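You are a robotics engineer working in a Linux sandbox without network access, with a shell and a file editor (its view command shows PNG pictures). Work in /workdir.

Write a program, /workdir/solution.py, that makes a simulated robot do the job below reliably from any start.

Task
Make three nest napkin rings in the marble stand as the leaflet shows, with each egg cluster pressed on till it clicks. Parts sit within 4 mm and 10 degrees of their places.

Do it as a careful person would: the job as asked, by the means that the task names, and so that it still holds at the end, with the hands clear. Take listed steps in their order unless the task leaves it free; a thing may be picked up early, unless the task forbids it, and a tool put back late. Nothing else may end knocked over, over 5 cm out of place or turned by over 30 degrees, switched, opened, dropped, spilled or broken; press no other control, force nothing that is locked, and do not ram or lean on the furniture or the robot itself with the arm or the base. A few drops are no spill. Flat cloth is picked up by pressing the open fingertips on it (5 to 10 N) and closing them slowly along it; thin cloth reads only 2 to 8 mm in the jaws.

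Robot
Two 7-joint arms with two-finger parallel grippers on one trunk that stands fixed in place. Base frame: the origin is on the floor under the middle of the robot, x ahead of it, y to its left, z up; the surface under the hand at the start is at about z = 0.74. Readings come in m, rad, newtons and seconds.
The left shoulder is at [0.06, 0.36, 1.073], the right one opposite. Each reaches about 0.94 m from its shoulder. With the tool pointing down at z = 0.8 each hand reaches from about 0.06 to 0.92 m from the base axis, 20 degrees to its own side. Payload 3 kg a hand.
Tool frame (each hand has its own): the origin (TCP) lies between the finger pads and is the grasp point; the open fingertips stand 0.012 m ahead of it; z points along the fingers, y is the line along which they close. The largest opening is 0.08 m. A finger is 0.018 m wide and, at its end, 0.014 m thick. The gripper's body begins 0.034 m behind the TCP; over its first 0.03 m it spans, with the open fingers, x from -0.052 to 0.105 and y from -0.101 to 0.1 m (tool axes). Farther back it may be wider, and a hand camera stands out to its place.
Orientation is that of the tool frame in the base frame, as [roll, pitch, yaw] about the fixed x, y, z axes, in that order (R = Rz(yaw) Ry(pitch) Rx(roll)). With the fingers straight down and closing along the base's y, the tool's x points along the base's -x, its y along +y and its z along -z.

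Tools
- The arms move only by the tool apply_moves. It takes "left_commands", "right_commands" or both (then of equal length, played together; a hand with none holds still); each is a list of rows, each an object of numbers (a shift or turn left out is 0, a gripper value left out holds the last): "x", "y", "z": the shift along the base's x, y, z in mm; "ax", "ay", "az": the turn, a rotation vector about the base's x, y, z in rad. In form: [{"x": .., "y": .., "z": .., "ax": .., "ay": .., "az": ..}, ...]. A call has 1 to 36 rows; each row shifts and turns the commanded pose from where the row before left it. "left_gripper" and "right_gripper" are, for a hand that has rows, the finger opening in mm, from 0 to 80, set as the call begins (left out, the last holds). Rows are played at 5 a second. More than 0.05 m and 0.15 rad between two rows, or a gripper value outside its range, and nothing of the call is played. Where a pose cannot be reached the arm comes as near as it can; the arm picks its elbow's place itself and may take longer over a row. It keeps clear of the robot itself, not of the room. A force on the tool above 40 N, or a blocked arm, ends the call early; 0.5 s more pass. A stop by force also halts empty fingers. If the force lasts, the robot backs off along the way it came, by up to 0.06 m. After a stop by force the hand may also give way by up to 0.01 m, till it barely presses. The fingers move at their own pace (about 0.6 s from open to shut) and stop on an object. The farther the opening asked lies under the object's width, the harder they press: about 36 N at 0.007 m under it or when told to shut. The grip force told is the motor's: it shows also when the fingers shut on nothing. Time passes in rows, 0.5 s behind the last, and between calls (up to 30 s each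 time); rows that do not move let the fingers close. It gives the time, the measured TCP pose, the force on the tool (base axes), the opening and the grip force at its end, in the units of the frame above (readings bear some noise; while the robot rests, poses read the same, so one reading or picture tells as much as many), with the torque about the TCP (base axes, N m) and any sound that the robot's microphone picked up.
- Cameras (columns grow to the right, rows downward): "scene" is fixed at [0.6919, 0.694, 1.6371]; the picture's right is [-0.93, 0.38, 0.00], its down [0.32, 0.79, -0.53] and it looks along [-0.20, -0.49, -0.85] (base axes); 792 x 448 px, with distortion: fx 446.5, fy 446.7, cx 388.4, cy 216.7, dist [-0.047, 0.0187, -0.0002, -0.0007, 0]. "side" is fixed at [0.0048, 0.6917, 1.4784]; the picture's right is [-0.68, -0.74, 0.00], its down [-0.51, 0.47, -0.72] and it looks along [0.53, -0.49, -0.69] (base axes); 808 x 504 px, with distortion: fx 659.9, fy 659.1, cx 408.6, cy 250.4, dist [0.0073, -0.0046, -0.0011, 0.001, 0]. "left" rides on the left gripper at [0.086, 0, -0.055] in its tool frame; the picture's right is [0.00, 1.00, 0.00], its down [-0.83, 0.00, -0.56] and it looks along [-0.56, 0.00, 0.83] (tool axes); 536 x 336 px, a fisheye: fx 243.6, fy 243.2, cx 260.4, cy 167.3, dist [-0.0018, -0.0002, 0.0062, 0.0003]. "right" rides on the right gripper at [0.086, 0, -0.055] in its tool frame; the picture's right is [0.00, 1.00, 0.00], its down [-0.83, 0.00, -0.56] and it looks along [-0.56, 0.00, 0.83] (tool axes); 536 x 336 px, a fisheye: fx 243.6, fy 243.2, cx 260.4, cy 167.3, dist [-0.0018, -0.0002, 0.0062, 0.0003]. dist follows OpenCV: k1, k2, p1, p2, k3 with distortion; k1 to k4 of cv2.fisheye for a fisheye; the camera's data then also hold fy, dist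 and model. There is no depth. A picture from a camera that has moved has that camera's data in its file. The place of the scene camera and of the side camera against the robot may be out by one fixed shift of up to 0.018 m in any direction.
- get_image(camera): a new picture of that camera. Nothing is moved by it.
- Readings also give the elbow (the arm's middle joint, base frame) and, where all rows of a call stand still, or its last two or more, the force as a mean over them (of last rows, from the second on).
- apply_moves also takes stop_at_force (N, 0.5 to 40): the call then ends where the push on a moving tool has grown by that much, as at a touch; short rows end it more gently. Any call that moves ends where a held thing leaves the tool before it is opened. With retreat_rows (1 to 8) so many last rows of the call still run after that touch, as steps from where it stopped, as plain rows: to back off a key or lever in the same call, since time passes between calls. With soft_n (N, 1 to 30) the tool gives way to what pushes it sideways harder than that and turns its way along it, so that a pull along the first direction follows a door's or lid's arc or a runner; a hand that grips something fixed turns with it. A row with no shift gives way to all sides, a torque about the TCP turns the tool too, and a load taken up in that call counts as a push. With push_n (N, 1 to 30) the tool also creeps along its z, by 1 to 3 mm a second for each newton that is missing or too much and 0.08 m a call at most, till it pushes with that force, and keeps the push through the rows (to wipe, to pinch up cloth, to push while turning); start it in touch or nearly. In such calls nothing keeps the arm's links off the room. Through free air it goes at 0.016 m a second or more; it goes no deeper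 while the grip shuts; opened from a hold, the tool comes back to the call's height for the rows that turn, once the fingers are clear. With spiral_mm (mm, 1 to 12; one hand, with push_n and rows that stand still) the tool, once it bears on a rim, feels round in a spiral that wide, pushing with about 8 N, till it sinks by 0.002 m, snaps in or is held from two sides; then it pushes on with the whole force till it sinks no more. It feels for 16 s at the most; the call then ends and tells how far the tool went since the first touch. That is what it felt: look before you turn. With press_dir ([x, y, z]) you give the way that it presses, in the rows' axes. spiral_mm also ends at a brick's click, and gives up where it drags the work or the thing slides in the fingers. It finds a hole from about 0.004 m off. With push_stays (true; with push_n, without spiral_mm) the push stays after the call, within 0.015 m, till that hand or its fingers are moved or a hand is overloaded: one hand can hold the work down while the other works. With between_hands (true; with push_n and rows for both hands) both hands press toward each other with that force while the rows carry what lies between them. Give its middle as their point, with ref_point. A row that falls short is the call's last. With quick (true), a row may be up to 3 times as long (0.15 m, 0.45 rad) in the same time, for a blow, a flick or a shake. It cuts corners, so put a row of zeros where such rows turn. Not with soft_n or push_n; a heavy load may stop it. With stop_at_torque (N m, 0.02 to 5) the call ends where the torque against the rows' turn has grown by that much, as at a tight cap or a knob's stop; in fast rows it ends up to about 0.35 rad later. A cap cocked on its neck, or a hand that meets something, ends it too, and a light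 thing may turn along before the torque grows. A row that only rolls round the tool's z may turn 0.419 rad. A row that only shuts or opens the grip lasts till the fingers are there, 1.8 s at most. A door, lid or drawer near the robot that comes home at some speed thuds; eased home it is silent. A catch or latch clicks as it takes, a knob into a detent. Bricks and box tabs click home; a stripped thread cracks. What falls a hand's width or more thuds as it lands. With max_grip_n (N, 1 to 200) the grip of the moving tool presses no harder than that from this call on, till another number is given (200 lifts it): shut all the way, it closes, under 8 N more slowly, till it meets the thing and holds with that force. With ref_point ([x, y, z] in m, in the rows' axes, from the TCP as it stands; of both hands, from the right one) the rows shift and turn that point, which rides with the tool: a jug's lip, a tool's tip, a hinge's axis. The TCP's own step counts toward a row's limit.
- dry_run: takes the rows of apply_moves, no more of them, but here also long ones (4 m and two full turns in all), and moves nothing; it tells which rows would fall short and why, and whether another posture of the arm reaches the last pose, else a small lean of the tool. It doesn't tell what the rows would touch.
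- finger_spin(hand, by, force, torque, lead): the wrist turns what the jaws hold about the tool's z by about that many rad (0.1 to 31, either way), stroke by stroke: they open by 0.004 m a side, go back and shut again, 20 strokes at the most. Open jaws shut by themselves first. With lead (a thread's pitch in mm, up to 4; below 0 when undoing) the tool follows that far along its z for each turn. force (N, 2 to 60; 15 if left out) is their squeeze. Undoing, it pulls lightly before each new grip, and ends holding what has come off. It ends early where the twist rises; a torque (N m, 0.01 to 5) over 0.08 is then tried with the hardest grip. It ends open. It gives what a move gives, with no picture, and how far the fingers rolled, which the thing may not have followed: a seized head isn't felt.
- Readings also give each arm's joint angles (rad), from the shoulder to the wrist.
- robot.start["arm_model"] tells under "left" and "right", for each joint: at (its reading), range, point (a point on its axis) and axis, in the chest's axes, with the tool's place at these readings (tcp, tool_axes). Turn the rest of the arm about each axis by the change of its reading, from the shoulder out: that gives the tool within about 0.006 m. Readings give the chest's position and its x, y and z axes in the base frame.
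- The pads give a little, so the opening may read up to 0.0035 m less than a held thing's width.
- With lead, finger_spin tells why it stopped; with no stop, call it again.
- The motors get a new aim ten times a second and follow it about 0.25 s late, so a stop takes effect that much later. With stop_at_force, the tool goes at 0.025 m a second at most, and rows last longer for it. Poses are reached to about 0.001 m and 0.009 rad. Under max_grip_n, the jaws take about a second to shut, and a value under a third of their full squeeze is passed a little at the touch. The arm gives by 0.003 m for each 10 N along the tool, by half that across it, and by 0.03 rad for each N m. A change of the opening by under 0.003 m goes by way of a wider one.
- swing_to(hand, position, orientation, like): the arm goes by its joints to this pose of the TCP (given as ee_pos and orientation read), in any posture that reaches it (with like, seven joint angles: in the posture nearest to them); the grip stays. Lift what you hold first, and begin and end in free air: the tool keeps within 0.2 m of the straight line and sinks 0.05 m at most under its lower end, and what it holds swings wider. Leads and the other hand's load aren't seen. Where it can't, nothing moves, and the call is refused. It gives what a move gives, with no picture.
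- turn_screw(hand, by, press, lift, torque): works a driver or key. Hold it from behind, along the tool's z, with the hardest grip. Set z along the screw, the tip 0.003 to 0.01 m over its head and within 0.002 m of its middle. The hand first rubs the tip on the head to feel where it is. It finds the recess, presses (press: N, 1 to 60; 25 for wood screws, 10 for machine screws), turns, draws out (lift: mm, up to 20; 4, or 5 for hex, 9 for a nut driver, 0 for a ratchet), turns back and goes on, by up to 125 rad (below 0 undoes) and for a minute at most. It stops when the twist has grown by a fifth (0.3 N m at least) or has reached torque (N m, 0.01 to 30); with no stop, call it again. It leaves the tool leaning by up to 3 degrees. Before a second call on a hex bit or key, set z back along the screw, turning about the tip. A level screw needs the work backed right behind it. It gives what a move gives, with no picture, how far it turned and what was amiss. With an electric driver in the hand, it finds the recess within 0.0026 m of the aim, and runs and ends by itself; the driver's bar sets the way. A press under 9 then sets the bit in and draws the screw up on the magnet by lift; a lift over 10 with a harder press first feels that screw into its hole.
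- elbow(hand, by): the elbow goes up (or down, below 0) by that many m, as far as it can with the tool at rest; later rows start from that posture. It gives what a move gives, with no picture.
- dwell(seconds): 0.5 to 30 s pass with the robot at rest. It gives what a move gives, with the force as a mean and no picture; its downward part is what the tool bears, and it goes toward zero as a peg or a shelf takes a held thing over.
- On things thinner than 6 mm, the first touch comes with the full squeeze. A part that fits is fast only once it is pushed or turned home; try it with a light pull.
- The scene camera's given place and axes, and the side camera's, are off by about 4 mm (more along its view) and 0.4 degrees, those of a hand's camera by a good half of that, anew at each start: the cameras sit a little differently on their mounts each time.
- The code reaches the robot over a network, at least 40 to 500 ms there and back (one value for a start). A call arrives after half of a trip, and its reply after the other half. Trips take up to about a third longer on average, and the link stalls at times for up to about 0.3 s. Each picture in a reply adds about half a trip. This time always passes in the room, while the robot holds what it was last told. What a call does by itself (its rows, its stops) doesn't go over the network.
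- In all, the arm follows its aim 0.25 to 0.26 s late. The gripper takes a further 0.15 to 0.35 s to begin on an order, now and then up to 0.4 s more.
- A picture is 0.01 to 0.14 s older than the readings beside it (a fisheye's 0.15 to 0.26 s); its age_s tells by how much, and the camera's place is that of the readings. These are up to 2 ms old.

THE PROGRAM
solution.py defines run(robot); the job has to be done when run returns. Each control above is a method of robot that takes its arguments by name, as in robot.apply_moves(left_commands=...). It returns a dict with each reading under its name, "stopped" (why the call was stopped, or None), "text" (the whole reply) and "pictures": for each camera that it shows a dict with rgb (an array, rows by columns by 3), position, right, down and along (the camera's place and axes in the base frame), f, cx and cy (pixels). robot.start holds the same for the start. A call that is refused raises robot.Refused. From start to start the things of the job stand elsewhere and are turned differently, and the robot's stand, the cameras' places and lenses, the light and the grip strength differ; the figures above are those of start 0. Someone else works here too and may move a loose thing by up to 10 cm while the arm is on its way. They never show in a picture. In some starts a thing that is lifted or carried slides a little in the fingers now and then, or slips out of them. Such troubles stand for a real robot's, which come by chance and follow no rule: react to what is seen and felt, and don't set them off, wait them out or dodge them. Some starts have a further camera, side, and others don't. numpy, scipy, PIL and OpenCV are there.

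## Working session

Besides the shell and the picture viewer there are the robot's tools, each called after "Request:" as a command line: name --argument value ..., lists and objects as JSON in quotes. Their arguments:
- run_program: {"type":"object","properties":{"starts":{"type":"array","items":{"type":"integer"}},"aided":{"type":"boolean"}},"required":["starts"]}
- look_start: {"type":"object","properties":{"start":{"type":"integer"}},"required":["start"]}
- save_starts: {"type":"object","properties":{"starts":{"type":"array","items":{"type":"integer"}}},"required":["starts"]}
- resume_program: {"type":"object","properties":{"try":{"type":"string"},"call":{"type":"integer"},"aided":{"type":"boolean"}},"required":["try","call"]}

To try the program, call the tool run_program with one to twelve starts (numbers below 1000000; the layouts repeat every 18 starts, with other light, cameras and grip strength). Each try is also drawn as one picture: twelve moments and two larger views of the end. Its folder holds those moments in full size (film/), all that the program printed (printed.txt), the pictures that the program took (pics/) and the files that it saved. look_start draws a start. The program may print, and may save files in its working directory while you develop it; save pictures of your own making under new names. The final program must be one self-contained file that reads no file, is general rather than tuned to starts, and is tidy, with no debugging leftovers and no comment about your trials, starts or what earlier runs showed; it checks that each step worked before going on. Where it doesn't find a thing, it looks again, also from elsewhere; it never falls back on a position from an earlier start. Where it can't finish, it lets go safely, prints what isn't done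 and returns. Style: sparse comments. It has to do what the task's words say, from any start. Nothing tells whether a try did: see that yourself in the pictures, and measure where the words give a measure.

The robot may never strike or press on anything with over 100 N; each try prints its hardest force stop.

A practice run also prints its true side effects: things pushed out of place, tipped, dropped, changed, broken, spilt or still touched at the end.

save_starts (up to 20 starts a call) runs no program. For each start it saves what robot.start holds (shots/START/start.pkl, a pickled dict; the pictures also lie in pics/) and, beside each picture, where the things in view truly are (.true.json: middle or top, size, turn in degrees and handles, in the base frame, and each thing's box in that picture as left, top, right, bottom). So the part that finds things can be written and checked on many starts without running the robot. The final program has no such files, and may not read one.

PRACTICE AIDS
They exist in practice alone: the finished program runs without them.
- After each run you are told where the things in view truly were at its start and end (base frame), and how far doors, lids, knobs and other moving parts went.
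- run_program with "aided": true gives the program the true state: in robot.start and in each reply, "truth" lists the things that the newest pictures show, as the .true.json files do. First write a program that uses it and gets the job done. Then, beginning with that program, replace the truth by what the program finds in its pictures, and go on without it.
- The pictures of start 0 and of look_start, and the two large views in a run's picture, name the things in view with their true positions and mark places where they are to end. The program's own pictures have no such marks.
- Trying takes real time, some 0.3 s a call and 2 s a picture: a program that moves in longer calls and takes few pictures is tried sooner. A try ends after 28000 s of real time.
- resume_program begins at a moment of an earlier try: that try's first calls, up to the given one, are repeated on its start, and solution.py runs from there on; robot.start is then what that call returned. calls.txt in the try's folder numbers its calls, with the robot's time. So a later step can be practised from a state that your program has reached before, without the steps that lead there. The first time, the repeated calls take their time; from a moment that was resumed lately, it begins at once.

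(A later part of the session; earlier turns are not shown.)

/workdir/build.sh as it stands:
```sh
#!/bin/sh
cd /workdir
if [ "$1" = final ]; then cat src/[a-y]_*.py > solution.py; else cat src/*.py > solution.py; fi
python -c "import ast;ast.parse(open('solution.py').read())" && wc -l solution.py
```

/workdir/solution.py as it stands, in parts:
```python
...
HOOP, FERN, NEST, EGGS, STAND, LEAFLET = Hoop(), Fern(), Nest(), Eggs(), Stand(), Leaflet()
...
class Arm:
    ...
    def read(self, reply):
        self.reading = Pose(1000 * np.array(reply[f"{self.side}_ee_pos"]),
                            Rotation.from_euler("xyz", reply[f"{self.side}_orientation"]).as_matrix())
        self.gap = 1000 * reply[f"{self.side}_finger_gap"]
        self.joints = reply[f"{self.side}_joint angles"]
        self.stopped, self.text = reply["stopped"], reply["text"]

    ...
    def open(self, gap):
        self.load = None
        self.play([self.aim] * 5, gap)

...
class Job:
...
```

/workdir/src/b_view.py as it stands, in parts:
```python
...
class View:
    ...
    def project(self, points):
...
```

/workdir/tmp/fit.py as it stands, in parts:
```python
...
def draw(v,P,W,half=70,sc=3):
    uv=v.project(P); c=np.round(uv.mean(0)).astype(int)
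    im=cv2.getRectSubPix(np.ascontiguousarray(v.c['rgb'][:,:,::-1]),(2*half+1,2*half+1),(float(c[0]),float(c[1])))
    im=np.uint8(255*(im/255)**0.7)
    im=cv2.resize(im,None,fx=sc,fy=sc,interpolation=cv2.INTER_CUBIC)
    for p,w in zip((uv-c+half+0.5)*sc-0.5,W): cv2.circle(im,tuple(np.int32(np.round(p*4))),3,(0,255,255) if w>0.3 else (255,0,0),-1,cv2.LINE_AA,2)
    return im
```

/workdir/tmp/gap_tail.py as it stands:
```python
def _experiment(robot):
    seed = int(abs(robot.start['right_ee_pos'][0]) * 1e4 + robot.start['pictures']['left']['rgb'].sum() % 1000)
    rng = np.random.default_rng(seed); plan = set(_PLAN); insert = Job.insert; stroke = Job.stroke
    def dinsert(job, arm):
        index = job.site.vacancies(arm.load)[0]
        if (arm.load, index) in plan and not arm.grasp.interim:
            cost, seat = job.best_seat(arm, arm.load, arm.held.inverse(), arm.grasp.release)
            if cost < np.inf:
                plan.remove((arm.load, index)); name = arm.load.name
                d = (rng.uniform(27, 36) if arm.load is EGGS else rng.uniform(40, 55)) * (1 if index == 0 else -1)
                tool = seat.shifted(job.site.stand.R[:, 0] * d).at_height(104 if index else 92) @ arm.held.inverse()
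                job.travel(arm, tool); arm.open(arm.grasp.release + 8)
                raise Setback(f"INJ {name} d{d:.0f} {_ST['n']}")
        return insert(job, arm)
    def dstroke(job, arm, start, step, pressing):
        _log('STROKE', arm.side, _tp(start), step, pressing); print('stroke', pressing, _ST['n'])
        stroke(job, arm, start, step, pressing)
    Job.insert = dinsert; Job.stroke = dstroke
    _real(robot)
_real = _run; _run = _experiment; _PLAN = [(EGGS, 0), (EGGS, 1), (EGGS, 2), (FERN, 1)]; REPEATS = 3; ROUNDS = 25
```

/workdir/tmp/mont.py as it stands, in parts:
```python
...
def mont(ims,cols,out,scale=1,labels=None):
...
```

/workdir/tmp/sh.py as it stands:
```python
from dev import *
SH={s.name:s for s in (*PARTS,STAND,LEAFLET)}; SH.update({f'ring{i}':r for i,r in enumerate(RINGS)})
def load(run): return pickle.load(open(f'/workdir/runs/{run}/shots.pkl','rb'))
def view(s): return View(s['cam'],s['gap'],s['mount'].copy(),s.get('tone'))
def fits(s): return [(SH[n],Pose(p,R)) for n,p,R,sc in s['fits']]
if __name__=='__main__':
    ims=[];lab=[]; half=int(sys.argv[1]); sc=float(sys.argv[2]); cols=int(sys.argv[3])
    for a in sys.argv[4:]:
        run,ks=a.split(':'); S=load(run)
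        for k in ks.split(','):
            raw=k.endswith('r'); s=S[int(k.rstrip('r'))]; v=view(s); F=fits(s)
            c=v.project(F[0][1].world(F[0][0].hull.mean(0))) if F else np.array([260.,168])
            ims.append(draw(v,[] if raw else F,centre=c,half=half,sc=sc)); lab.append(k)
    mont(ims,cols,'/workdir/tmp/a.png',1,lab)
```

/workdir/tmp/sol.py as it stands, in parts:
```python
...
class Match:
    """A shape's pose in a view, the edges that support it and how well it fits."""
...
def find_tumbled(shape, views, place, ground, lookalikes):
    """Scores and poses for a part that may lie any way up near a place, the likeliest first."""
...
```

```bash
cd /workdir; grep -n -B14 -A2 "SETBACK" runs/033_start81/log.txt | cut -c1-260; for r in 81 91; do echo == $r; grep -n -B24 "PUT DOWN" runs/033_start$r/log.txt | grep -E "fit|GRIP|PUT" | cut -c1-220; done
```

```text
235-[171 329s]     l 3 [ 0.   0.  23.2] {} -> [586.1 249.1 881.9] gap 31.5 F [0.9, 0.0, -0.1] q3 -0.19 elb 0.3119  
236-[172 332s]     l 13 [ -71.6 -148.1   -0.1] {'left_gripper': 70.0} -> [514.3 100.7 881.3] gap 70.4 F [0.3, -0.3, -0.1] q3 0.026 elb 0.288  
237-[173 336s]     l 13 [ -71.4 -148.    -0. ] {'left_gripper': 70.0} -> [443.4 -47.3 881.5] gap 70.4 F [0.2, -0.3, 0.4] q3 0.241 elb 0.2494  
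238-[174 336s] look 38 left [442.9 -47.2 140.2] yaw -100.2 tilt 0.3 bias [-0.  -0.5 -0.5] [-0.1  0.1  0.1]
239-[174 336s] fit nest [446.2 -43.2   0. ] yaw 0.0 tilt 0.0 off [ 4.6  2.4 -0. ] rot [0. 0. 0.] score 0.63 e 0.63 c 1.00 n 130
240-[175 338s]     l 5 [  3.6   3.8 -56. ] {'left_gripper': 70.0} -> [446.7 -43.5 825.2] gap 70.4 F [0.7, 0.4, 0.0] q3 0.211 elb 0.23  
241-[176 339s]     l 4 [  0.    0.1 -27.5] {'left_gripper': 70.0} -> [446.5 -43.3 797.8] gap 70.4 F [0.4, -0.4, -0.1] q3 0.162 elb 0.2178  
242-[177 339s] look 39 left [446.4 -43.6  56.3] yaw -99.6 tilt 0.2 bias [-0.3 -0.  -0.3] [ 0. -0.  0.]
243-[177 339s] fit nest [446.6 -43.2   0. ] yaw 0.0 tilt 0.0 off [0.1 0.4 0. ] rot [0. 0. 0.] score 0.58 e 0.58 c 0.90 n 133
244-[177 339s] APPROACH True nest [446.6 -43.2   0. ] yaw 0.0 tilt 0.0 left  [446.6 -43.2  14.5] yaw -100.0 tilt 0.0
245-[178 341s]     l 3 [0.1 0.4 0. ] {} -> [446.7 -43.1 797.9] gap 70.4 F [-0.1, 0.4, -0.5] q3 0.164 elb 0.2178  
246-[179 344s]     l 14 [  0.    0.  -41.8] {'stop_at_force': 4} -> [445.9 -43.2 756.3] gap 70.4 F [-0.7, 0.2, -0.1] q3 0.138 elb 0.2028  
247-[180 348s]     l 7 [0. 0. 0.] {'max_grip_n': 20, 'left_gripper': 0.0} -> [446.  -43.2 756.4] gap 0.0 F [-0.1, 0.3, 0.4] q3 0.138 elb 0.2028  
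248-[181 351s]     l 4 [0. 0. 0.] {'left_gripper': 70.0} -> [446.  -43.2 756.4] gap 70.5 F [0.9, -0.2, 0.3] q3 0.138 elb 0.2028  
249:[181 351s] SETBACK the fingers didn't get hold of the nest
250-[182 353s]     l 7 [  0.    0.  125.3] {} -> [446.7 -42.8 881.3] gap 70.5 F [0.3, -0.9, 0.1] q3 0.227 elb 0.2482  
251-[183 356s]     l 14 [-35.3 272.9  90.3] {} -> [411.3 230.8 971.8] gap 70.5 F [0.4, 0.8, 0.1] q3 0.028 elb 0.3719  
== 81
99-[73 138s] fit hoop [589.6 349.6  11. ] yaw -92.0 tilt 0.0 off [-0.2 -0.1  0. ] rot [ 0. -0.  0.] score 0.65 e 0.65 c 1.00 n 132
103-[76 143s] fit hoop [750.4 342.7   0. ] yaw -99.0 tilt 0.0 off [-1.1  1.7 -0. ] rot [-0.   0.   0.5] score 0.59 e 0.59 c 0.74 n 157
107-[79 146s] fit hoop [750.6 342.8   0. ] yaw -98.9 tilt 0.0 off [-0.1  0.1 -0. ] rot [ 0.  -0.  -0.1] score 0.66 e 0.66 c 0.71 n 157
113-[83 156s] GRIP hoop [750.6 342.8   0. ] yaw -98.9 tilt 0.0 left width 4 cost 0.0 rest [0. 0. 0.] yaw 0.0 tilt 0.0 tool [750.6 342.8  62. ] yaw -38.9 tilt 0.0
118-[87 168s] fit hoop [400.2 175.4  35.1] yaw -98.8 tilt 0.0 off [-0.3 -0.   0.1] rot [-0.  -0.2 -0.4] score 0.65 e 0.68 c 0.67 n 98
123:[91 176s] PUT DOWN
== 91
97-[68 135s] fit hoop [706.9  64.3  11. ] yaw 77.9 tilt 0.0 off [-0.1 -0.2 -0. ] rot [ 0.  -0.   0.4] score 0.53 e 0.53 c 1.00 n 134
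101-[71 140s] fit hoop [814.9  51.4   0. ] yaw 48.0 tilt 0.0 off [-2.8 -1.8  0.6] rot [ 0.2 -0.   1. ] score 0.65 e 0.65 c 0.85 n 160
104-[73 142s] fit hoop [814.8  51.7   0. ] yaw 47.6 tilt 0.0 off [ 0.2  0.2 -0.1] rot [ 0.1 -0.   0.4] score 0.60 e 0.60 c 0.81 n 161
110-[77 152s] GRIP hoop [814.8  51.7   0. ] yaw 47.6 tilt 0.0 left width 4 cost 4.2 rest [0. 0. 0.] yaw 0.0 tilt 0.0 tool [813.7  52.7  63.6] yaw -42.4 tilt 12.0
115-[81 167s] fit hoop [450.1  99.4  33.9] yaw 47.7 tilt 0.0 off [ 0.1 -0.   0.2] rot [ 0.  0. -0.] score 0.71 e 0.71 c 0.73 n 109
120:[85 176s] PUT DOWN
211-[154 312s] fit fern [825.  354.8   0. ] yaw 122.8 tilt 0.0 off [ 0.4  0.  -0.1] rot [-0.1  0.  -0.1] score 0.52 e 0.52 c 1.00 n 64
217-[158 321s] GRIP fern [825.  354.8   0. ] yaw 122.8 tilt 0.0 left width 17 cost 7.7 rest [0. 0. 0.] yaw 0.0 tilt 0.0 tool [822.8 353.4  16. ] yaw 32.8 tilt 22.0
222-[164 336s] fit fern [686.5 -10.1 105.3] yaw 78.6 tilt 14.0 off [ 3.2 -0.  -4.3] rot [-0.1 13.8 -0.1] score 0.74 e 0.74 c 0.81 n 44
227-[169 346s] fit fern [499.3 129.8  36.7] yaw -13.2 tilt 13.9 off [ 0.  -0.  -0.1] rot [1.1 0.2 1.5] score 0.61 e 0.77 c 0.55 n 44
232:[173 354s] PUT DOWN
```

```bash
cd /workdir; grep -A12 "site stand" runs/033_start81/log.txt | grep nest; python - <<'E'
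s=open('tmp/gap_tail.py').read()
i=s.index("    def dstroke"); j=s.index("    Job.insert = dinsert")
s=s[:i]+s[j:]
s=s.replace("; stroke = Job.stroke","").replace("; Job.stroke = dstroke","")
s=s.replace("plan = set(_PLAN)","plan = {(EGGS, int(rng.integers(3))), ([FERN, NEST, HOOP][int(rng.integers(3))], int(rng.integers(3)))}").replace("ROUNDS = 25","ROUNDS = 11")
open('tmp/gap_tail.py','w').write(s)
E
./build.sh; cat tmp/gap_tail.py >> solution.py; python -c "import ast;ast.parse(open('/workdir/solution.py').read())"
```

```text
      nest [721.5  27.9   0. ] yaw 0.0 tilt 0.0 True 
      nest [443.1 -47.3   0. ] yaw 0.0 tilt 0.0 True 
      nest [ 729.4 -113.7    0. ] yaw 0.0 tilt 0.0 True 
      nest [724.7  28.2   0. ] yaw 0.0 tilt 0.0 True 
      nest [377.  -67.4   0. ] yaw 0.0 tilt 0.0 False 
      nest [ 730.  -114.2    0. ] yaw 0.0 tilt 0.0 True 
1965 solution.py
```

Request:
run_program --starts '[99,100,101,102]' --aided true

```text
start 99: the program ran to its end; ended at 1110 s after 594 calls; force stops 0; side effects: none; picture: runs/034_start99/film.png
truly, at the start (base frame, m): marble stand middle [0.59, 0.35, 0.751], turned 88.0 degrees; steel hoop middle [0.67, 0.279, 0.773], turned -69.0 degrees; fern sprig middle [0.513, 0.103, 0.744], turned -137.0 degrees; twig nest middle [0.732, -0.112, 0.747], turned 53.0 degrees; steel hoop middle [0.751, 0.342, 0.773], turned 81.0 degrees; fern sprig middle [0.415, 0.428, 0.744], turned 160.0 degrees; twig nest middle [0.447, -0.044, 0.747], turned -21.0 degrees; steel hoop middle [0.623, 0.146, 0.773], turned -60.0 degrees; fern sprig middle [0.43, 0.307, 0.744], turned -119.0 degrees; twig nest middle [0.726, 0.028, 0.747], turned -106.0 degrees; egg cluster middle [0.653, 0.012,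 0.753], turned 173.0 degrees; egg cluster middle [0.562, -0.005, 0.753], turned -9.0 degrees; egg cluster middle [0.742, 0.174, 0.753], turned 79.0 degrees
truly, at the end (base frame, m): marble stand middle [0.59, 0.35, 0.751], turned 88.0 degrees; steel hoop middle [0.593, 0.448, 0.784], turned -92.0 degrees; fern sprig middle [0.588, 0.249, 0.803], turned -91.0 degrees; twig nest middle [0.588, 0.249, 0.814], turned 38.0 degrees; steel hoop middle [0.588, 0.249, 0.784], turned 89.0 degrees; fern sprig middle [0.589, 0.349, 0.803], turned -90.0 degrees; twig nest middle [0.593, 0.448, 0.814], turned 38.0 degrees; steel hoop middle [0.589, 0.349, 0.784], turned -92.0 degrees; fern sprig middle [0.593, 0.449, 0.803], turned -92.0 degrees; twig nest middle [0.589, 0.349, 0.814], turned -138.0 degrees; egg cluster middle [0.588, 0.247, 0.825], turned -91.0 degrees; egg cluster middle [0.593, 0.446, 0.825], turned -92.0 degrees; egg cluster middle [0.589, 0.347, 0.825], turned -91.0 degrees
put down 88
INJ fern d52 125
xf75t0 put down 245
a stray fern has been put down anew
xf73t0 INJ egg cluster d33 438
xe45t94 tw -1; tw 1; tw -0; stroke 484
a stray egg cluster has been moved into the open
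xe67t1 tw -1; tw 1; tw 0; calls 594 pics 119 clock 1110.2 cpu 82

start 100: the program ran to its end; ended at 1752 s after 942 calls; force stops 0; side effects: none; picture: runs/034_start100/film.png
truly, at the start (base frame, m): marble stand middle [0.605, 0.2, 0.751], turned -90.0 degrees; steel hoop middle [0.451, 0.329, 0.773], turned -10.0 degrees; fern sprig middle [0.711, 0.369, 0.744], turned -54.0 degrees; twig nest middle [0.711, 0.034, 0.747], turned 79.0 degrees; steel hoop middle [0.707, 0.162, 0.773], turned 36.0 degrees; fern sprig middle [0.519, 0.423, 0.744], turned 35.0 degrees; twig nest middle [0.733, 0.267, 0.747], turned -152.0 degrees; steel hoop middle [0.762, 0.505, 0.773], turned 77.0 degrees; fern sprig middle [0.481, 0.186, 0.744], turned -35.0 degrees; twig nest middle [0.847, -0.116, 0.747], turned 29.0 degrees; egg cluster middle [0.552, -0.044, 0.753], turned 146.0 degrees; egg cluster middle [0.646, -0.013, 0.753], turned 156.0 degrees; egg cluster middle [0.612, -0.189, 0.753], turned 95.0 degrees; leaflet middle [0.905, 0.256, 0.873], turned -91.0 degrees
truly, at the end (base frame, m): marble stand middle [0.605, 0.2, 0.751], turned -90.0 degrees; steel hoop middle [0.605, 0.3, 0.784], turned -90.0 degrees; fern sprig middle [0.604, 0.099, 0.803], turned 89.0 degrees; twig nest middle [0.605, 0.3, 0.814], turned 110.0 degrees; steel hoop middle [0.605, 0.201, 0.784], turned 90.0 degrees; fern sprig middle [0.605, 0.201, 0.803], turned 90.0 degrees; twig nest middle [0.604, 0.201, 0.814], turned -62.0 degrees; steel hoop middle [0.604, 0.099, 0.784], turned 90.0 degrees; fern sprig middle [0.606, 0.3, 0.803], turned 89.0 degrees; twig nest middle [0.604, 0.1, 0.814], turned 90.0 degrees; egg cluster middle [0.605, 0.298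, 0.825], turned -90.0 degrees; egg cluster middle [0.605, 0.199, 0.825], turned -90.0 degrees; egg cluster middle [0.604, 0.097, 0.825], turned -91.0 degrees
put down 89
tw 5; tw -1; INJ fern d-52 175
xf65t0 tw -1; tw 0; stroke 220
a stray fern has been moved into the open
xf66t0 tw -2; tw 0; stroke 263
a stray fern has been moved into the open
xf74t14 tw -1; tw 1; the fingers didn't get hold of the fern
xf73t15 tw -1; tw 0; the fingers didn't get hold of the fern
xf71t28 tw -1; tw 0; put down 543
a stray fern has been put down anew
xf69t0 tw -2; tw 1; the fern is no longer where it was
xf66t0 tw -1; tw 1; INJ egg cluster d-32 801
xe68t92 tw -1; tw 0; tw 1; put down 872
a stray egg cluster has been put down anew
xe65t2 tw -1; tw -0; tw 0; calls 942 pics 193 clock 1752.2 cpu 144

start 101: the program ran to its end; ended at 586 s after 334 calls; force stops 0; side effects: none; picture: runs/034_start101/film.png
truly, at the start (base frame, m): marble stand middle [0.481, 0.198, 0.751], turned 167.0 degrees; steel hoop middle [0.58, 0.08, 0.773], turned -109.0 degrees; fern sprig middle [0.594, 0.4, 0.744], turned 129.0 degrees; twig nest middle [0.596, -0.214, 0.747], turned 9.0 degrees; steel hoop middle [0.708, 0.304, 0.773], turned -132.0 degrees; fern sprig middle [0.358, 0.344, 0.744], turned -150.0 degrees; twig nest middle [0.452, -0.223, 0.747], turned 89.0 degrees; steel hoop middle [0.506, 0.463, 0.773], turned 66.0 degrees; fern sprig middle [0.606, 0.54, 0.744], turned 113.0 degrees; twig nest middle [0.735, -0.058, 0.747], turned -17.0 degrees; egg cluster middle [0.61, -0.03, 0.753], turned -137.0 degrees; egg cluster middle [0.353, 0.029, 0.753], turned 159.0 degrees; egg cluster middle [0.487, -0.064, 0.753], turned -43.0 degrees
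truly, at the end (base frame, m): marble stand middle [0.481, 0.198, 0.751], turned 167.0 degrees; steel hoop middle [0.675, 0.054, 0.773], turned -14.0 degrees; fern sprig middle [0.594, 0.4, 0.744], turned 129.0 degrees; twig nest middle [0.596, -0.214, 0.747], turned 9.0 degrees; steel hoop middle [0.708, 0.304, 0.773], turned -132.0 degrees; fern sprig middle [0.358, 0.344, 0.744], turned -150.0 degrees; twig nest middle [0.452, -0.223, 0.747], turned 89.0 degrees; steel hoop middle [0.383, 0.22, 0.784], turned 168.0 degrees; fern sprig middle [0.606, 0.54, 0.744], turned 113.0 degrees; twig nest middle [0.735, -0.058, 0.747], turned -17.0 degrees; egg cluster middle [0.61, -0.03, 0.753], turned -137.0 degrees; egg cluster middle [0.353, 0.029, 0.753], turned 159.0 degrees; egg cluster middle [0.487, -0.064, 0.753], turned -43.0 degrees
the hoop slipped out of the fingers
xh20t112 xh67t91 put down 136
a stray hoop has been put down anew
xh40t0 put down 263
a stray hoop has been put down anew
xh67t90 put down 330
a stray hoop has been put down anew
Not done: ring 1 lacks its fern, nest, egg cluster.
Not done: ring 2 lacks its hoop, fern, nest, egg cluster.
Not done: ring 3 lacks its hoop, fern, nest, egg cluster.
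calls 334 pics 58 clock 586.1 cpu 69

start 102: the program ran to its end; ended at 1302 s after 723 calls; force stops 0; side effects: none; picture: runs/034_start102/film.png
truly, at the start (base frame, m): marble stand middle [0.649, 0.195, 0.751], turned -88.0 degrees; steel hoop middle [0.795, 0.226, 0.773], turned -93.0 degrees; fern sprig middle [0.674, 0.425, 0.744], turned 104.0 degrees; twig nest middle [0.82, -0.003, 0.747], turned 96.0 degrees; steel hoop middle [0.473, 0.152, 0.773], turned -49.0 degrees; fern sprig middle [0.505, 0.32, 0.744], turned -88.0 degrees; twig nest middle [0.515, -0.141, 0.747], turned -79.0 degrees; steel hoop middle [0.785, 0.317, 0.773], turned 56.0 degrees; fern sprig middle [0.4, 0.436, 0.744], turned -50.0 degrees; twig nest middle [0.735, -0.176, 0.747], turned 90.0 degrees; egg cluster middle [0.779, 0.163, 0.753], turned -177.0 degrees; egg cluster middle [0.738, -0.002, 0.753], turned -76.0 degrees; egg cluster middle [0.483, 0.046, 0.753], turned 118.0 degrees
truly, at the end (base frame, m): marble stand middle [0.649, 0.195, 0.751], turned -88.0 degrees; steel hoop middle [0.648, 0.195, 0.784], turned -89.0 degrees; fern sprig middle [0.648, 0.195, 0.803], turned 93.0 degrees; twig nest middle [0.652, 0.093, 0.814], turned 158.0 degrees; steel hoop middle [0.645, 0.294, 0.784], turned -88.0 degrees; fern sprig middle [0.646, 0.294, 0.803], turned -88.0 degrees; twig nest middle [0.645, 0.293, 0.814], turned -48.0 degrees; steel hoop middle [0.652, 0.094, 0.784], turned 92.0 degrees; fern sprig middle [0.652, 0.094, 0.803], turned -87.0 degrees; twig nest middle [0.648, 0.194, 0.814], turned 71.0 degrees; egg cluster middle [0.645, 0.292, 0.825], turned -88.0 degrees; egg cluster middle [0.652, 0.092, 0.825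], turned -88.0 degrees; egg cluster middle [0.648, 0.193, 0.825], turned -87.0 degrees
INJ hoop d-45 61
xh58t0 put down 175
a stray hoop has been put down anew
xh48t0 the fingers didn't get hold of the nest
xn62t2 tw 0; tw 0; tw 1; INJ egg cluster d31 473
xe48t92 tw -1; tw 0; tw -0; put down 532
a stray egg cluster has been put down anew
xe65t95 tw -2; tw 0; tw -0; put down 621
a stray egg cluster has been put down anew
xe68t2 tw -1; tw 1; tw -0; calls 723 pics 148 clock 1302.5 cpu 127
```

```bash
cd /workdir; grep -n -E -A3 "TUMBLED|SETBACK|GRIP|PUT DOWN" runs/034_start101/log.txt | grep -v -E "\]     [lr] " | cut -c1-220 | head -70; grep -n -E "fit hoop|^      hoop" runs/034_start101/log.txt | cut -c1-200
```

```text
57:[42 82s] GRIP hoop [506.7 463.2   0. ] yaw 66.0 tilt 0.0 left width 22 cost 0.0 rest [0. 0. 0.] yaw 0.0 tilt 0.0 tool [506.7 463.2  44. ] yaw -114.0 tilt 0.0
60-[45 90s] look 13 left [389.  242.7  85.6] yaw -12.8 tilt 0.0 bias [-0.5  0.2 -0.2] [-0. -0. -0.]
--
86:[63 125s] GRIP hoop [579.9  80.5   0. ] yaw 70.6 tilt 0.0 left width 22 cost 0.0 rest [0. 0. 0.] yaw 0.0 tilt 0.0 tool [579.9  80.5  44. ] yaw -109.4 tilt 0.0
89:[65 130s] SETBACK the hoop slipped out of the fingers
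--
131:[100 207s] TUMBLED hoop [580.1  79.6   0. ] 
132-      0.20 [590.7 128.9  52. ] yaw -134.4 tilt 112.5 
133-      0.18 [604.2 135.   42.7] yaw -116.5 tilt 98.0 
134-      0.18 [590.3 127.   54.1] yaw -143.5 tilt 118.6
--
149:[115 245s] TUMBLED hoop [504.  52.  10.] 
150-      0.67 [495.8  52.5  11.4] yaw -2.1 tilt 90.5 
151-      0.67 [495.8  52.5  11.2] yaw -2.2 tilt 90.1 
152-      0.67 [495.8  52.5  11.3] yaw 177.8 tilt 90.3
--
164:[126 272s] GRIP hoop [495.8  52.5  11.4] yaw -2.1 tilt 90.5 left width 47.8 cost 26.6 rest [-3.2  4.9  3.9] yaw 1.0 tilt 15.6 tool [491.9  25.6  17.6] yaw -123.7 tilt 44.0
165-[127 272s] manages True left [678.1  54.5  31.9] yaw -168.8 tilt 37.2
--
176:[136 292s] PUT DOWN
177:[136 292s] SETBACK a stray hoop has been put down anew
--
222:[175 376s] TUMBLED hoop [670.   49.1   0. ] 
223-      0.40 [670.8  49.    0.2] yaw 119.4 tilt 0.1 
224-      0.40 [670.7  49.    0.3] yaw 119.4 tilt 0.1 
225-      0.40 [670.7  49.    0.3] yaw 119.3 tilt 0.1
--
300:[250 423s] GRIP hoop [664.1  61.1  38.7] yaw -60.7 tilt 140.4 left width 47.8 cost 47.5 rest [  3.3 -22.4  22.2] yaw 9.9 tilt 103.6 tool [672.   50.5  25.6] yaw -156.0 tilt 29.5
301-[251 423s] manages True left [472.7  71.2  19.8] yaw -111.1 tilt 46.5
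--
312:[263 447s] PUT DOWN
313:[263 447s] SETBACK a stray hoop has been put down anew
--
355:[301 529s] TUMBLED hoop [472.1  70.6   0. ] 
356-      0.67 [478.5  99.3  11. ] yaw -12.2 tilt 89.9 
357-      0.67 [478.5  99.3  11.1] yaw -12.2 tilt 90.4 
358-      0.67 [478.5  99.3  11.1] yaw 167.8 tilt 90.3
--
379:[321 558s] GRIP hoop [478.5  99.3  11. ] yaw -12.2 tilt 89.9 left width 47.8 cost 22.0 rest [0.2 3.8 2. ] yaw 0.0 tilt 10.4 tool [473.5  74.9  20.7] yaw -104.2 tilt 48.0
380-[322 558s] manages True left [677.4  58.5  28.3] yaw -104.4 tilt 31.5
--
390:[330 576s] PUT DOWN
391:[330 576s] SETBACK a stray hoop has been put down anew
26:      hoop [708.  306.1   0. ] yaw 47.4 tilt 0.0 True 
27:      hoop [505.7 462.9   0. ] yaw 64.6 tilt 0.0 True 
29:      hoop [576.2  77.8   0. ] yaw 70.0 tilt 0.0 True 
47:[35 68s] fit hoop [506.3 463.    0. ] yaw 66.1 tilt 0.0 off [0.4 0.5 0. ] rot [ 0.   0.  -1.6] score 0.53 e 0.56 c 0.67 n 138
51:[38 72s] fit hoop [506.7 463.2   0. ] yaw 66.0 tilt 0.0 off [0.4 0.3 0. ] rot [-0.   0.   0.1] score 0.51 e 0.54 c 0.66 n 132
61:[45 90s] fit hoop [389.  242.9  40.4] yaw 166.8 tilt 0.0 off [0.2 0.2 0.1] rot [-0.   0.3  0.5] score 0.64 e 0.64 c 1.00 n 93
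71:[52 102s] fit hoop [382.9 220.3  11. ] yaw 167.6 tilt 0.0 off [ 0.4  0.1 -0. ] rot [-0.  -0.  -0.4] score 0.66 e 0.66 c 1.00 n 134
76:[56 111s] fit hoop [579.9  80.4   0. ] yaw 70.2 tilt 0.0 off [3.7 2.6 0. ] rot [ 0.  -0.  -0.2] score 0.73 e 0.73 c 0.70 n 138
80:[59 114s] fit hoop [579.9  80.5   0. ] yaw 70.6 tilt 0.0 off [ 0.  -0.1  0. ] rot [ 0.  -0.  -0.4] score 0.63 e 0.63 c 0.74 n 132
118:      hoop [708.4 304.    0. ] yaw 49.6 tilt 0.0 True 
171:[132 283s] fit hoop [679.8  58.6  39.7] yaw -55.0 tilt 20.9 off [ 2.4 -1.9 -3.1] rot [ 0.2  6.3 -1.6] score 0.36 e 0.36 c 0.84 n 126
206:      hoop [670.   49.1   0. ] yaw -60.1 tilt 0.0 False 
210:      hoop [708.5 303.4   0. ] yaw 45.7 tilt 0.0 True
307:[259 438s] fit hoop [457.9  61.8  56.5] yaw -49.7 tilt 103.0 off [0.1 0.2 0.5] rot [-0.   0.4 -0.3] score 0.45 e 0.47 c 0.67 n 117
341:      hoop [708.  304.3   0. ] yaw 47.3 tilt 0.0 True 
385:[326 566s] fit hoop [675.5  52.4  37.5] yaw -13.2 tilt 10.9 off [-0.1  0.1  0. ] rot [-0.1  0.3 -1.2] score 0.49 e 0.57 c 0.60 n 112
```

```bash
cd /workdir; sed -n 211,300p runs/034_start101/log.txt | cut -c1-200 | awk 'NR<22 || NR>70'; ls -la runs/034_start101; cd tmp; python - <<'E'
from sh import *
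S=load('034_start101')
print([(i,s['call'],s['side'][0]) for i,s in enumerate(S)][30:])
E
```

```text
[163 357s]     l 24 [ 290.  -421.4 -299.8] {'left_gripper': 80.0} -> [671.1  48.4 879.8] gap 79.7 F [-0.2, 0.2, -0.6] q3 0.232 elb 0.2709  
[164 359s]     l 4 [-0.  -0.3 -4.8] {'left_gripper': 80.0} -> [670.9  48.5 875.6] gap 79.7 F [0.5, 0.6, 0.4] q3 0.23 elb 0.2726  
[165 359s] look 40 left [671.1  49.  135.5] yaw 65.1 tilt 0.1 bias [-0.5  0.1 -0.2] [ 0.  -0.1 -0.1]
[166 362s]     l 13 [-0.3  0.1 -0.4] {'left_gripper': 80.0} -> [669.8  48.2 876.3] gap 79.7 F [-0.7, 0.9, -0.6] q3 0.461 elb 0.3006  
[167 362s] look 41 left [670.2  48.4 135.9] yaw 19.8 tilt 19.9 bias [-0.4  0.1 -0.1] [-0.1 -0.   0. ]
[169 368s]     l 14 [-0.2  0.3 15. ] {'left_gripper': 80.0} -> [670.1  47.8 890.5] gap 79.7 F [0.1, 0.3, 0.5] q3 0.312 elb 0.2923  
[170 368s] look 42 left [670.6  47.8 150.2] yaw -20.2 tilt 11.8 bias [-0.5  0.1  0.1] [-0.  0.  0.]
[171 371s]     l 13 [ -0.2   0.5 -15.1] {'left_gripper': 80.0} -> [670.   49.5 875.8] gap 79.7 F [0.6, 0.4, -0.4] q3 0.475 elb 0.3045  
[172 371s] look 43 left [670.   49.4 135.1] yaw -64.8 tilt 0.3 bias [-0.1  0.   0.4] [-0.   0.1 -0. ]
[174 376s]     l 14 [ 0.3 -0.1  0.3] {'left_gripper': 80.0} -> [669.8  48.7 875.4] gap 79.7 F [-0.7, 0.3, 0.1] q3 0.501 elb 0.3069  
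[175 376s] look 44 left [669.5  48.6 135.1] yaw -119.9 tilt 0.1 bias [-0.2 -0.2  0. ] [-0.  0. -0.]
[175 376s] TUMBLED hoop [670.   49.1   0. ] 
      0.40 [670.8  49.    0.2] yaw 119.4 tilt 0.1 
      0.40 [670.7  49.    0.3] yaw 119.4 tilt 0.1 
      0.40 [670.7  49.    0.3] yaw 119.3 tilt 0.1
[176 376s] manages True left [668.2  47.4  24.8] yaw -156.9 tilt 48.2
[177 376s] manages True left [669.2  47.9  25.6] yaw 26.2 tilt 28.5
[178 376s] manages True left [672.   50.5  25.6] yaw -156.0 tilt 29.5
[179 376s] manages True left [668.4  47.5  25. ] yaw -156.2 tilt 44.3
[180 376s] manages True left [668.8  48.7  25.6] yaw 34.2 tilt 29.5
[181 376s] manages True left [665.2  45.9  23.3] yaw 26.2 tilt 28.5
[231 376s] manages True left [668.2  46.6  31.8] yaw -156.9 tilt 48.2
[232 376s] manages True left [675.2  50.7  29.7] yaw -147.6 tilt 32.4
[233 376s] manages True left [669.4  50.3  32.2] yaw 35.0 tilt 33.3
[234 376s] manages True left [665.5  45.9  24.1] yaw 27.1 tilt 20.7
[235 376s] manages True left [664.4  46.7  28. ] yaw -140.4 tilt 48.7
[236 376s] manages True left [668.4  48.4  25.3] yaw -144.0 tilt 37.1
[237 376s] manages False right [672.8  49.6  28.1] yaw 25.7 tilt 32.4
[238 376s] manages True left [671.8  49.3  25.9] yaw -149.4 tilt 16.9
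[239 376s] manages True left [672.1  49.2  28.3] yaw -155.5 tilt 40.3
[240 376s] manages True left [672.8  51.3  27.7] yaw 33.3 tilt 25.7
[241 376s] manages False right [669.   48.8  25.7] yaw 33.3 tilt 25.7
[242 376s] manages True left [662.2  44.   25.1] yaw -156.2 tilt 44.3
[243 376s] manages True left [669.9  48.2  25.9] yaw 27.5 tilt 16.9
[245 411s]     l 11 [ 2.4  1.6 43.4] {'left_gripper': 65.8} -> [671.5  50.  918.8] gap 65.5 F [-0.5, 0.8, 0.5] q3 0.691 elb 0.3494  
[246 413s]     l 6 [  0.2  -0.  -93.2] {} -> [672.1  51.6 825.1] gap 65.5 F [-0.7, 0.7, -0.3] q3 0.639 elb 0.3452  
[247 414s]     l 3 [ 0.1 -0.3  0. ] {} -> [672.8  50.3 825.7] gap 65.5 F [0.5, 0.7, 0.6] q3 0.639 elb 0.3452  
[248 419s]     l 20 [  0.    0.  -59.8] {'stop_at_force': 4} -> [672.8  49.7 766.2] gap 65.5 F [1.5, 0.1, 0.1] q3 0.604 elb 0.3376  
[249 422s]     l 7 [0. 0. 0.] {'max_grip_n': 20, 'left_gripper': 0.0} -> [672.7  49.7 766. ] gap 47.4 F [0.1, -0.9, 0.3] q3 0.604 elb 0.3376  
[250 423s]     l 3 [ 0.  0. 12.] {} -> [672.9  49.9 778.1] gap 47.4 F [1.1, 0.9, -0.5] q3 0.613 elb 0.3437  
[250 423s] GRIP hoop [664.1  61.1  38.7] yaw -60.7 tilt 140.4 left width 47.8 cost 47.5 rest [  3.3 -22.4  22.2] yaw 9.9 tilt 103.6 tool [672.   50.5  25.6] yaw -156.0 tilt 29.5
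total 32456
drwxr-xr-x   4 agent agent     4096 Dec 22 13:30 .
drwxr-xr-x 150 agent agent     4096 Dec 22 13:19 ..
-rw-r--r--   1 agent agent     7181 Jan  1  1970 calls.txt
drwxr-xr-x   2 agent agent     4096 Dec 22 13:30 film
-rw-r--r--   1 agent agent  1507765 Jan  1  1970 film.png
-rw-r--r--   1 agent agent    39173 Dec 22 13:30 log.txt
drwxr-xr-x   2 agent agent     4096 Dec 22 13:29 pics
-rw-r--r--   1 agent agent      420 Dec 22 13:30 printed.txt
-rw-r--r--   1 agent agent 31551879 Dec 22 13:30 shots.pkl
-rw-r--r--   1 agent agent    97346 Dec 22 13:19 solution.py
[(30, 111, 'l'), (31, 113, 'l'), (32, 115, 'l'), (33, 132, 'l'), (34, 143, 'r'), (35, 145, 'r'), (36, 148, 'l'), (37, 155, 'l'), (38, 158, 'l'), (39, 160, 'l'), (40, 165, 'l'), (41, 167, 'l'), (42, 170, 'l'), (43, 172, 'l'), (44, 175, 'l'), (45, 259, 'l'), (46, 270, 'r'), (47, 272, 'r'), (48, 276, 'l'), (49, 279, 'l'), (50, 282, 'l'), (51, 284, 'l'), (52, 289, 'l'), (53, 292, 'l'), (54, 295, 'l'), (55, 298, 'l'), (56, 301, 'l'), (57, 326, 'l')]
```

```bash
cd /workdir/tmp; cat > t54.py <<'E'
from sh import *
S=load('034_start101'); V=[view(s) for s in S[40:45]]
p=fits(S[40])[0][1]; ims=[]
for it in ([],[(HOOP,p)]):
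    for v in V: ims.append(draw(v,it,centre=v.project(p.p+[0,0,30]),half=50,sc=2.6))
print([f"{m.edge:.2f}/{m.colour:.2f}/{len(m.points)}" for m in [Match(HOOP,p,v) for v in V]])
mont(ims,5,'/workdir/tmp/a.png',1,['']*len(ims))
r=find_tumbled(HOOP,V,p.p,lambda q:np.zeros(len(q)),[])
for s,q in r: print(round(s,3),round(np.degrees(q.tilt)),[f"{m.edge:.2f}/{m.colour:.2f}/{len(m.points)}" for m in [Match(HOOP,q,v) for v in V]])
E
python t54.py
```

```text
['0.49/0.52/155', '0.46/0.56/158', '0.44/0.59/157', '0.52/0.76/142', '0.56/0.47/157']
0.398 0 ['0.49/0.52/155', '0.46/0.56/158', '0.44/0.59/157', '0.52/0.76/142', '0.56/0.47/157']
0.398 0 ['0.49/0.52/155', '0.46/0.55/158', '0.44/0.59/157', '0.51/0.76/142', '0.56/0.47/157']
0.397 0 ['0.49/0.52/155', '0.46/0.56/158', '0.44/0.59/157', '0.51/0.76/141', '0.56/0.47/157']
0.467 111 ['0.39/0.67/141', '0.49/0.72/136', '0.49/0.70/109', '0.65/0.81/75', '0.47/0.63/125']
0.514 140 ['0.46/0.63/128', '0.67/0.63/102', '0.57/0.59/101', '0.65/0.73/72', '0.63/0.55/101']
0.431 119 ['0.52/0.70/108', '0.49/0.80/133', '0.33/0.75/142', '0.42/0.84/119', '0.43/0.73/141']
0.382 9 ['0.47/0.57/157', '0.47/0.61/157', '0.36/0.59/156', '0.51/0.79/143', '0.42/0.52/157']
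0.479 126 ['0.39/0.62/139', '0.53/0.63/121', '0.56/0.64/102', '0.68/0.79/71', '0.63/0.54/103']
0.38 7 ['0.48/0.56/158', '0.48/0.61/159', '0.35/0.60/154', '0.50/0.80/138', '0.42/0.51/157']
0.399 98 ['0.43/0.77/136', '0.44/0.80/142', '0.33/0.70/148', '0.43/0.82/132', '0.39/0.70/144']
0.402 88 ['0.38/0.64/149', '0.44/0.72/138', '0.32/0.78/136', '0.51/0.89/111', '0.43/0.69/141']
0.383 86 ['0.41/0.72/141', '0.46/0.74/149', '0.30/0.66/150', '0.36/0.77/133', '0.43/0.66/149']
0.342 11 ['0.36/0.60/157', '0.45/0.62/158', '0.37/0.57/157', '0.41/0.74/144', '0.39/0.53/157']
0.339 9 ['0.37/0.59/156', '0.41/0.61/158', '0.35/0.57/157', '0.43/0.74/141', '0.41/0.54/157']
0.336 28 ['0.34/0.61/153', '0.39/0.62/155', '0.38/0.56/158', '0.47/0.74/142', '0.38/0.53/157']
0.344 67 ['0.38/0.70/143', '0.41/0.70/150', '0.31/0.59/154', '0.33/0.74/139', '0.39/0.62/151']
0.353 69 ['0.34/0.59/151', '0.45/0.70/148', '0.28/0.76/140', '0.40/0.92/121', '0.37/0.67/143']
0.322 55 ['0.38/0.70/149', '0.34/0.68/152', '0.35/0.58/154', '0.31/0.75/140', '0.38/0.57/154']
0.296 41 ['0.33/0.62/151', '0.38/0.61/157', '0.35/0.57/157', '0.32/0.77/144', '0.35/0.51/156']
0.256 116 ['0.20/0.69/149', '0.29/0.79/137', '0.31/0.76/107', '0.25/0.70/105', '0.31/0.55/130']
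```

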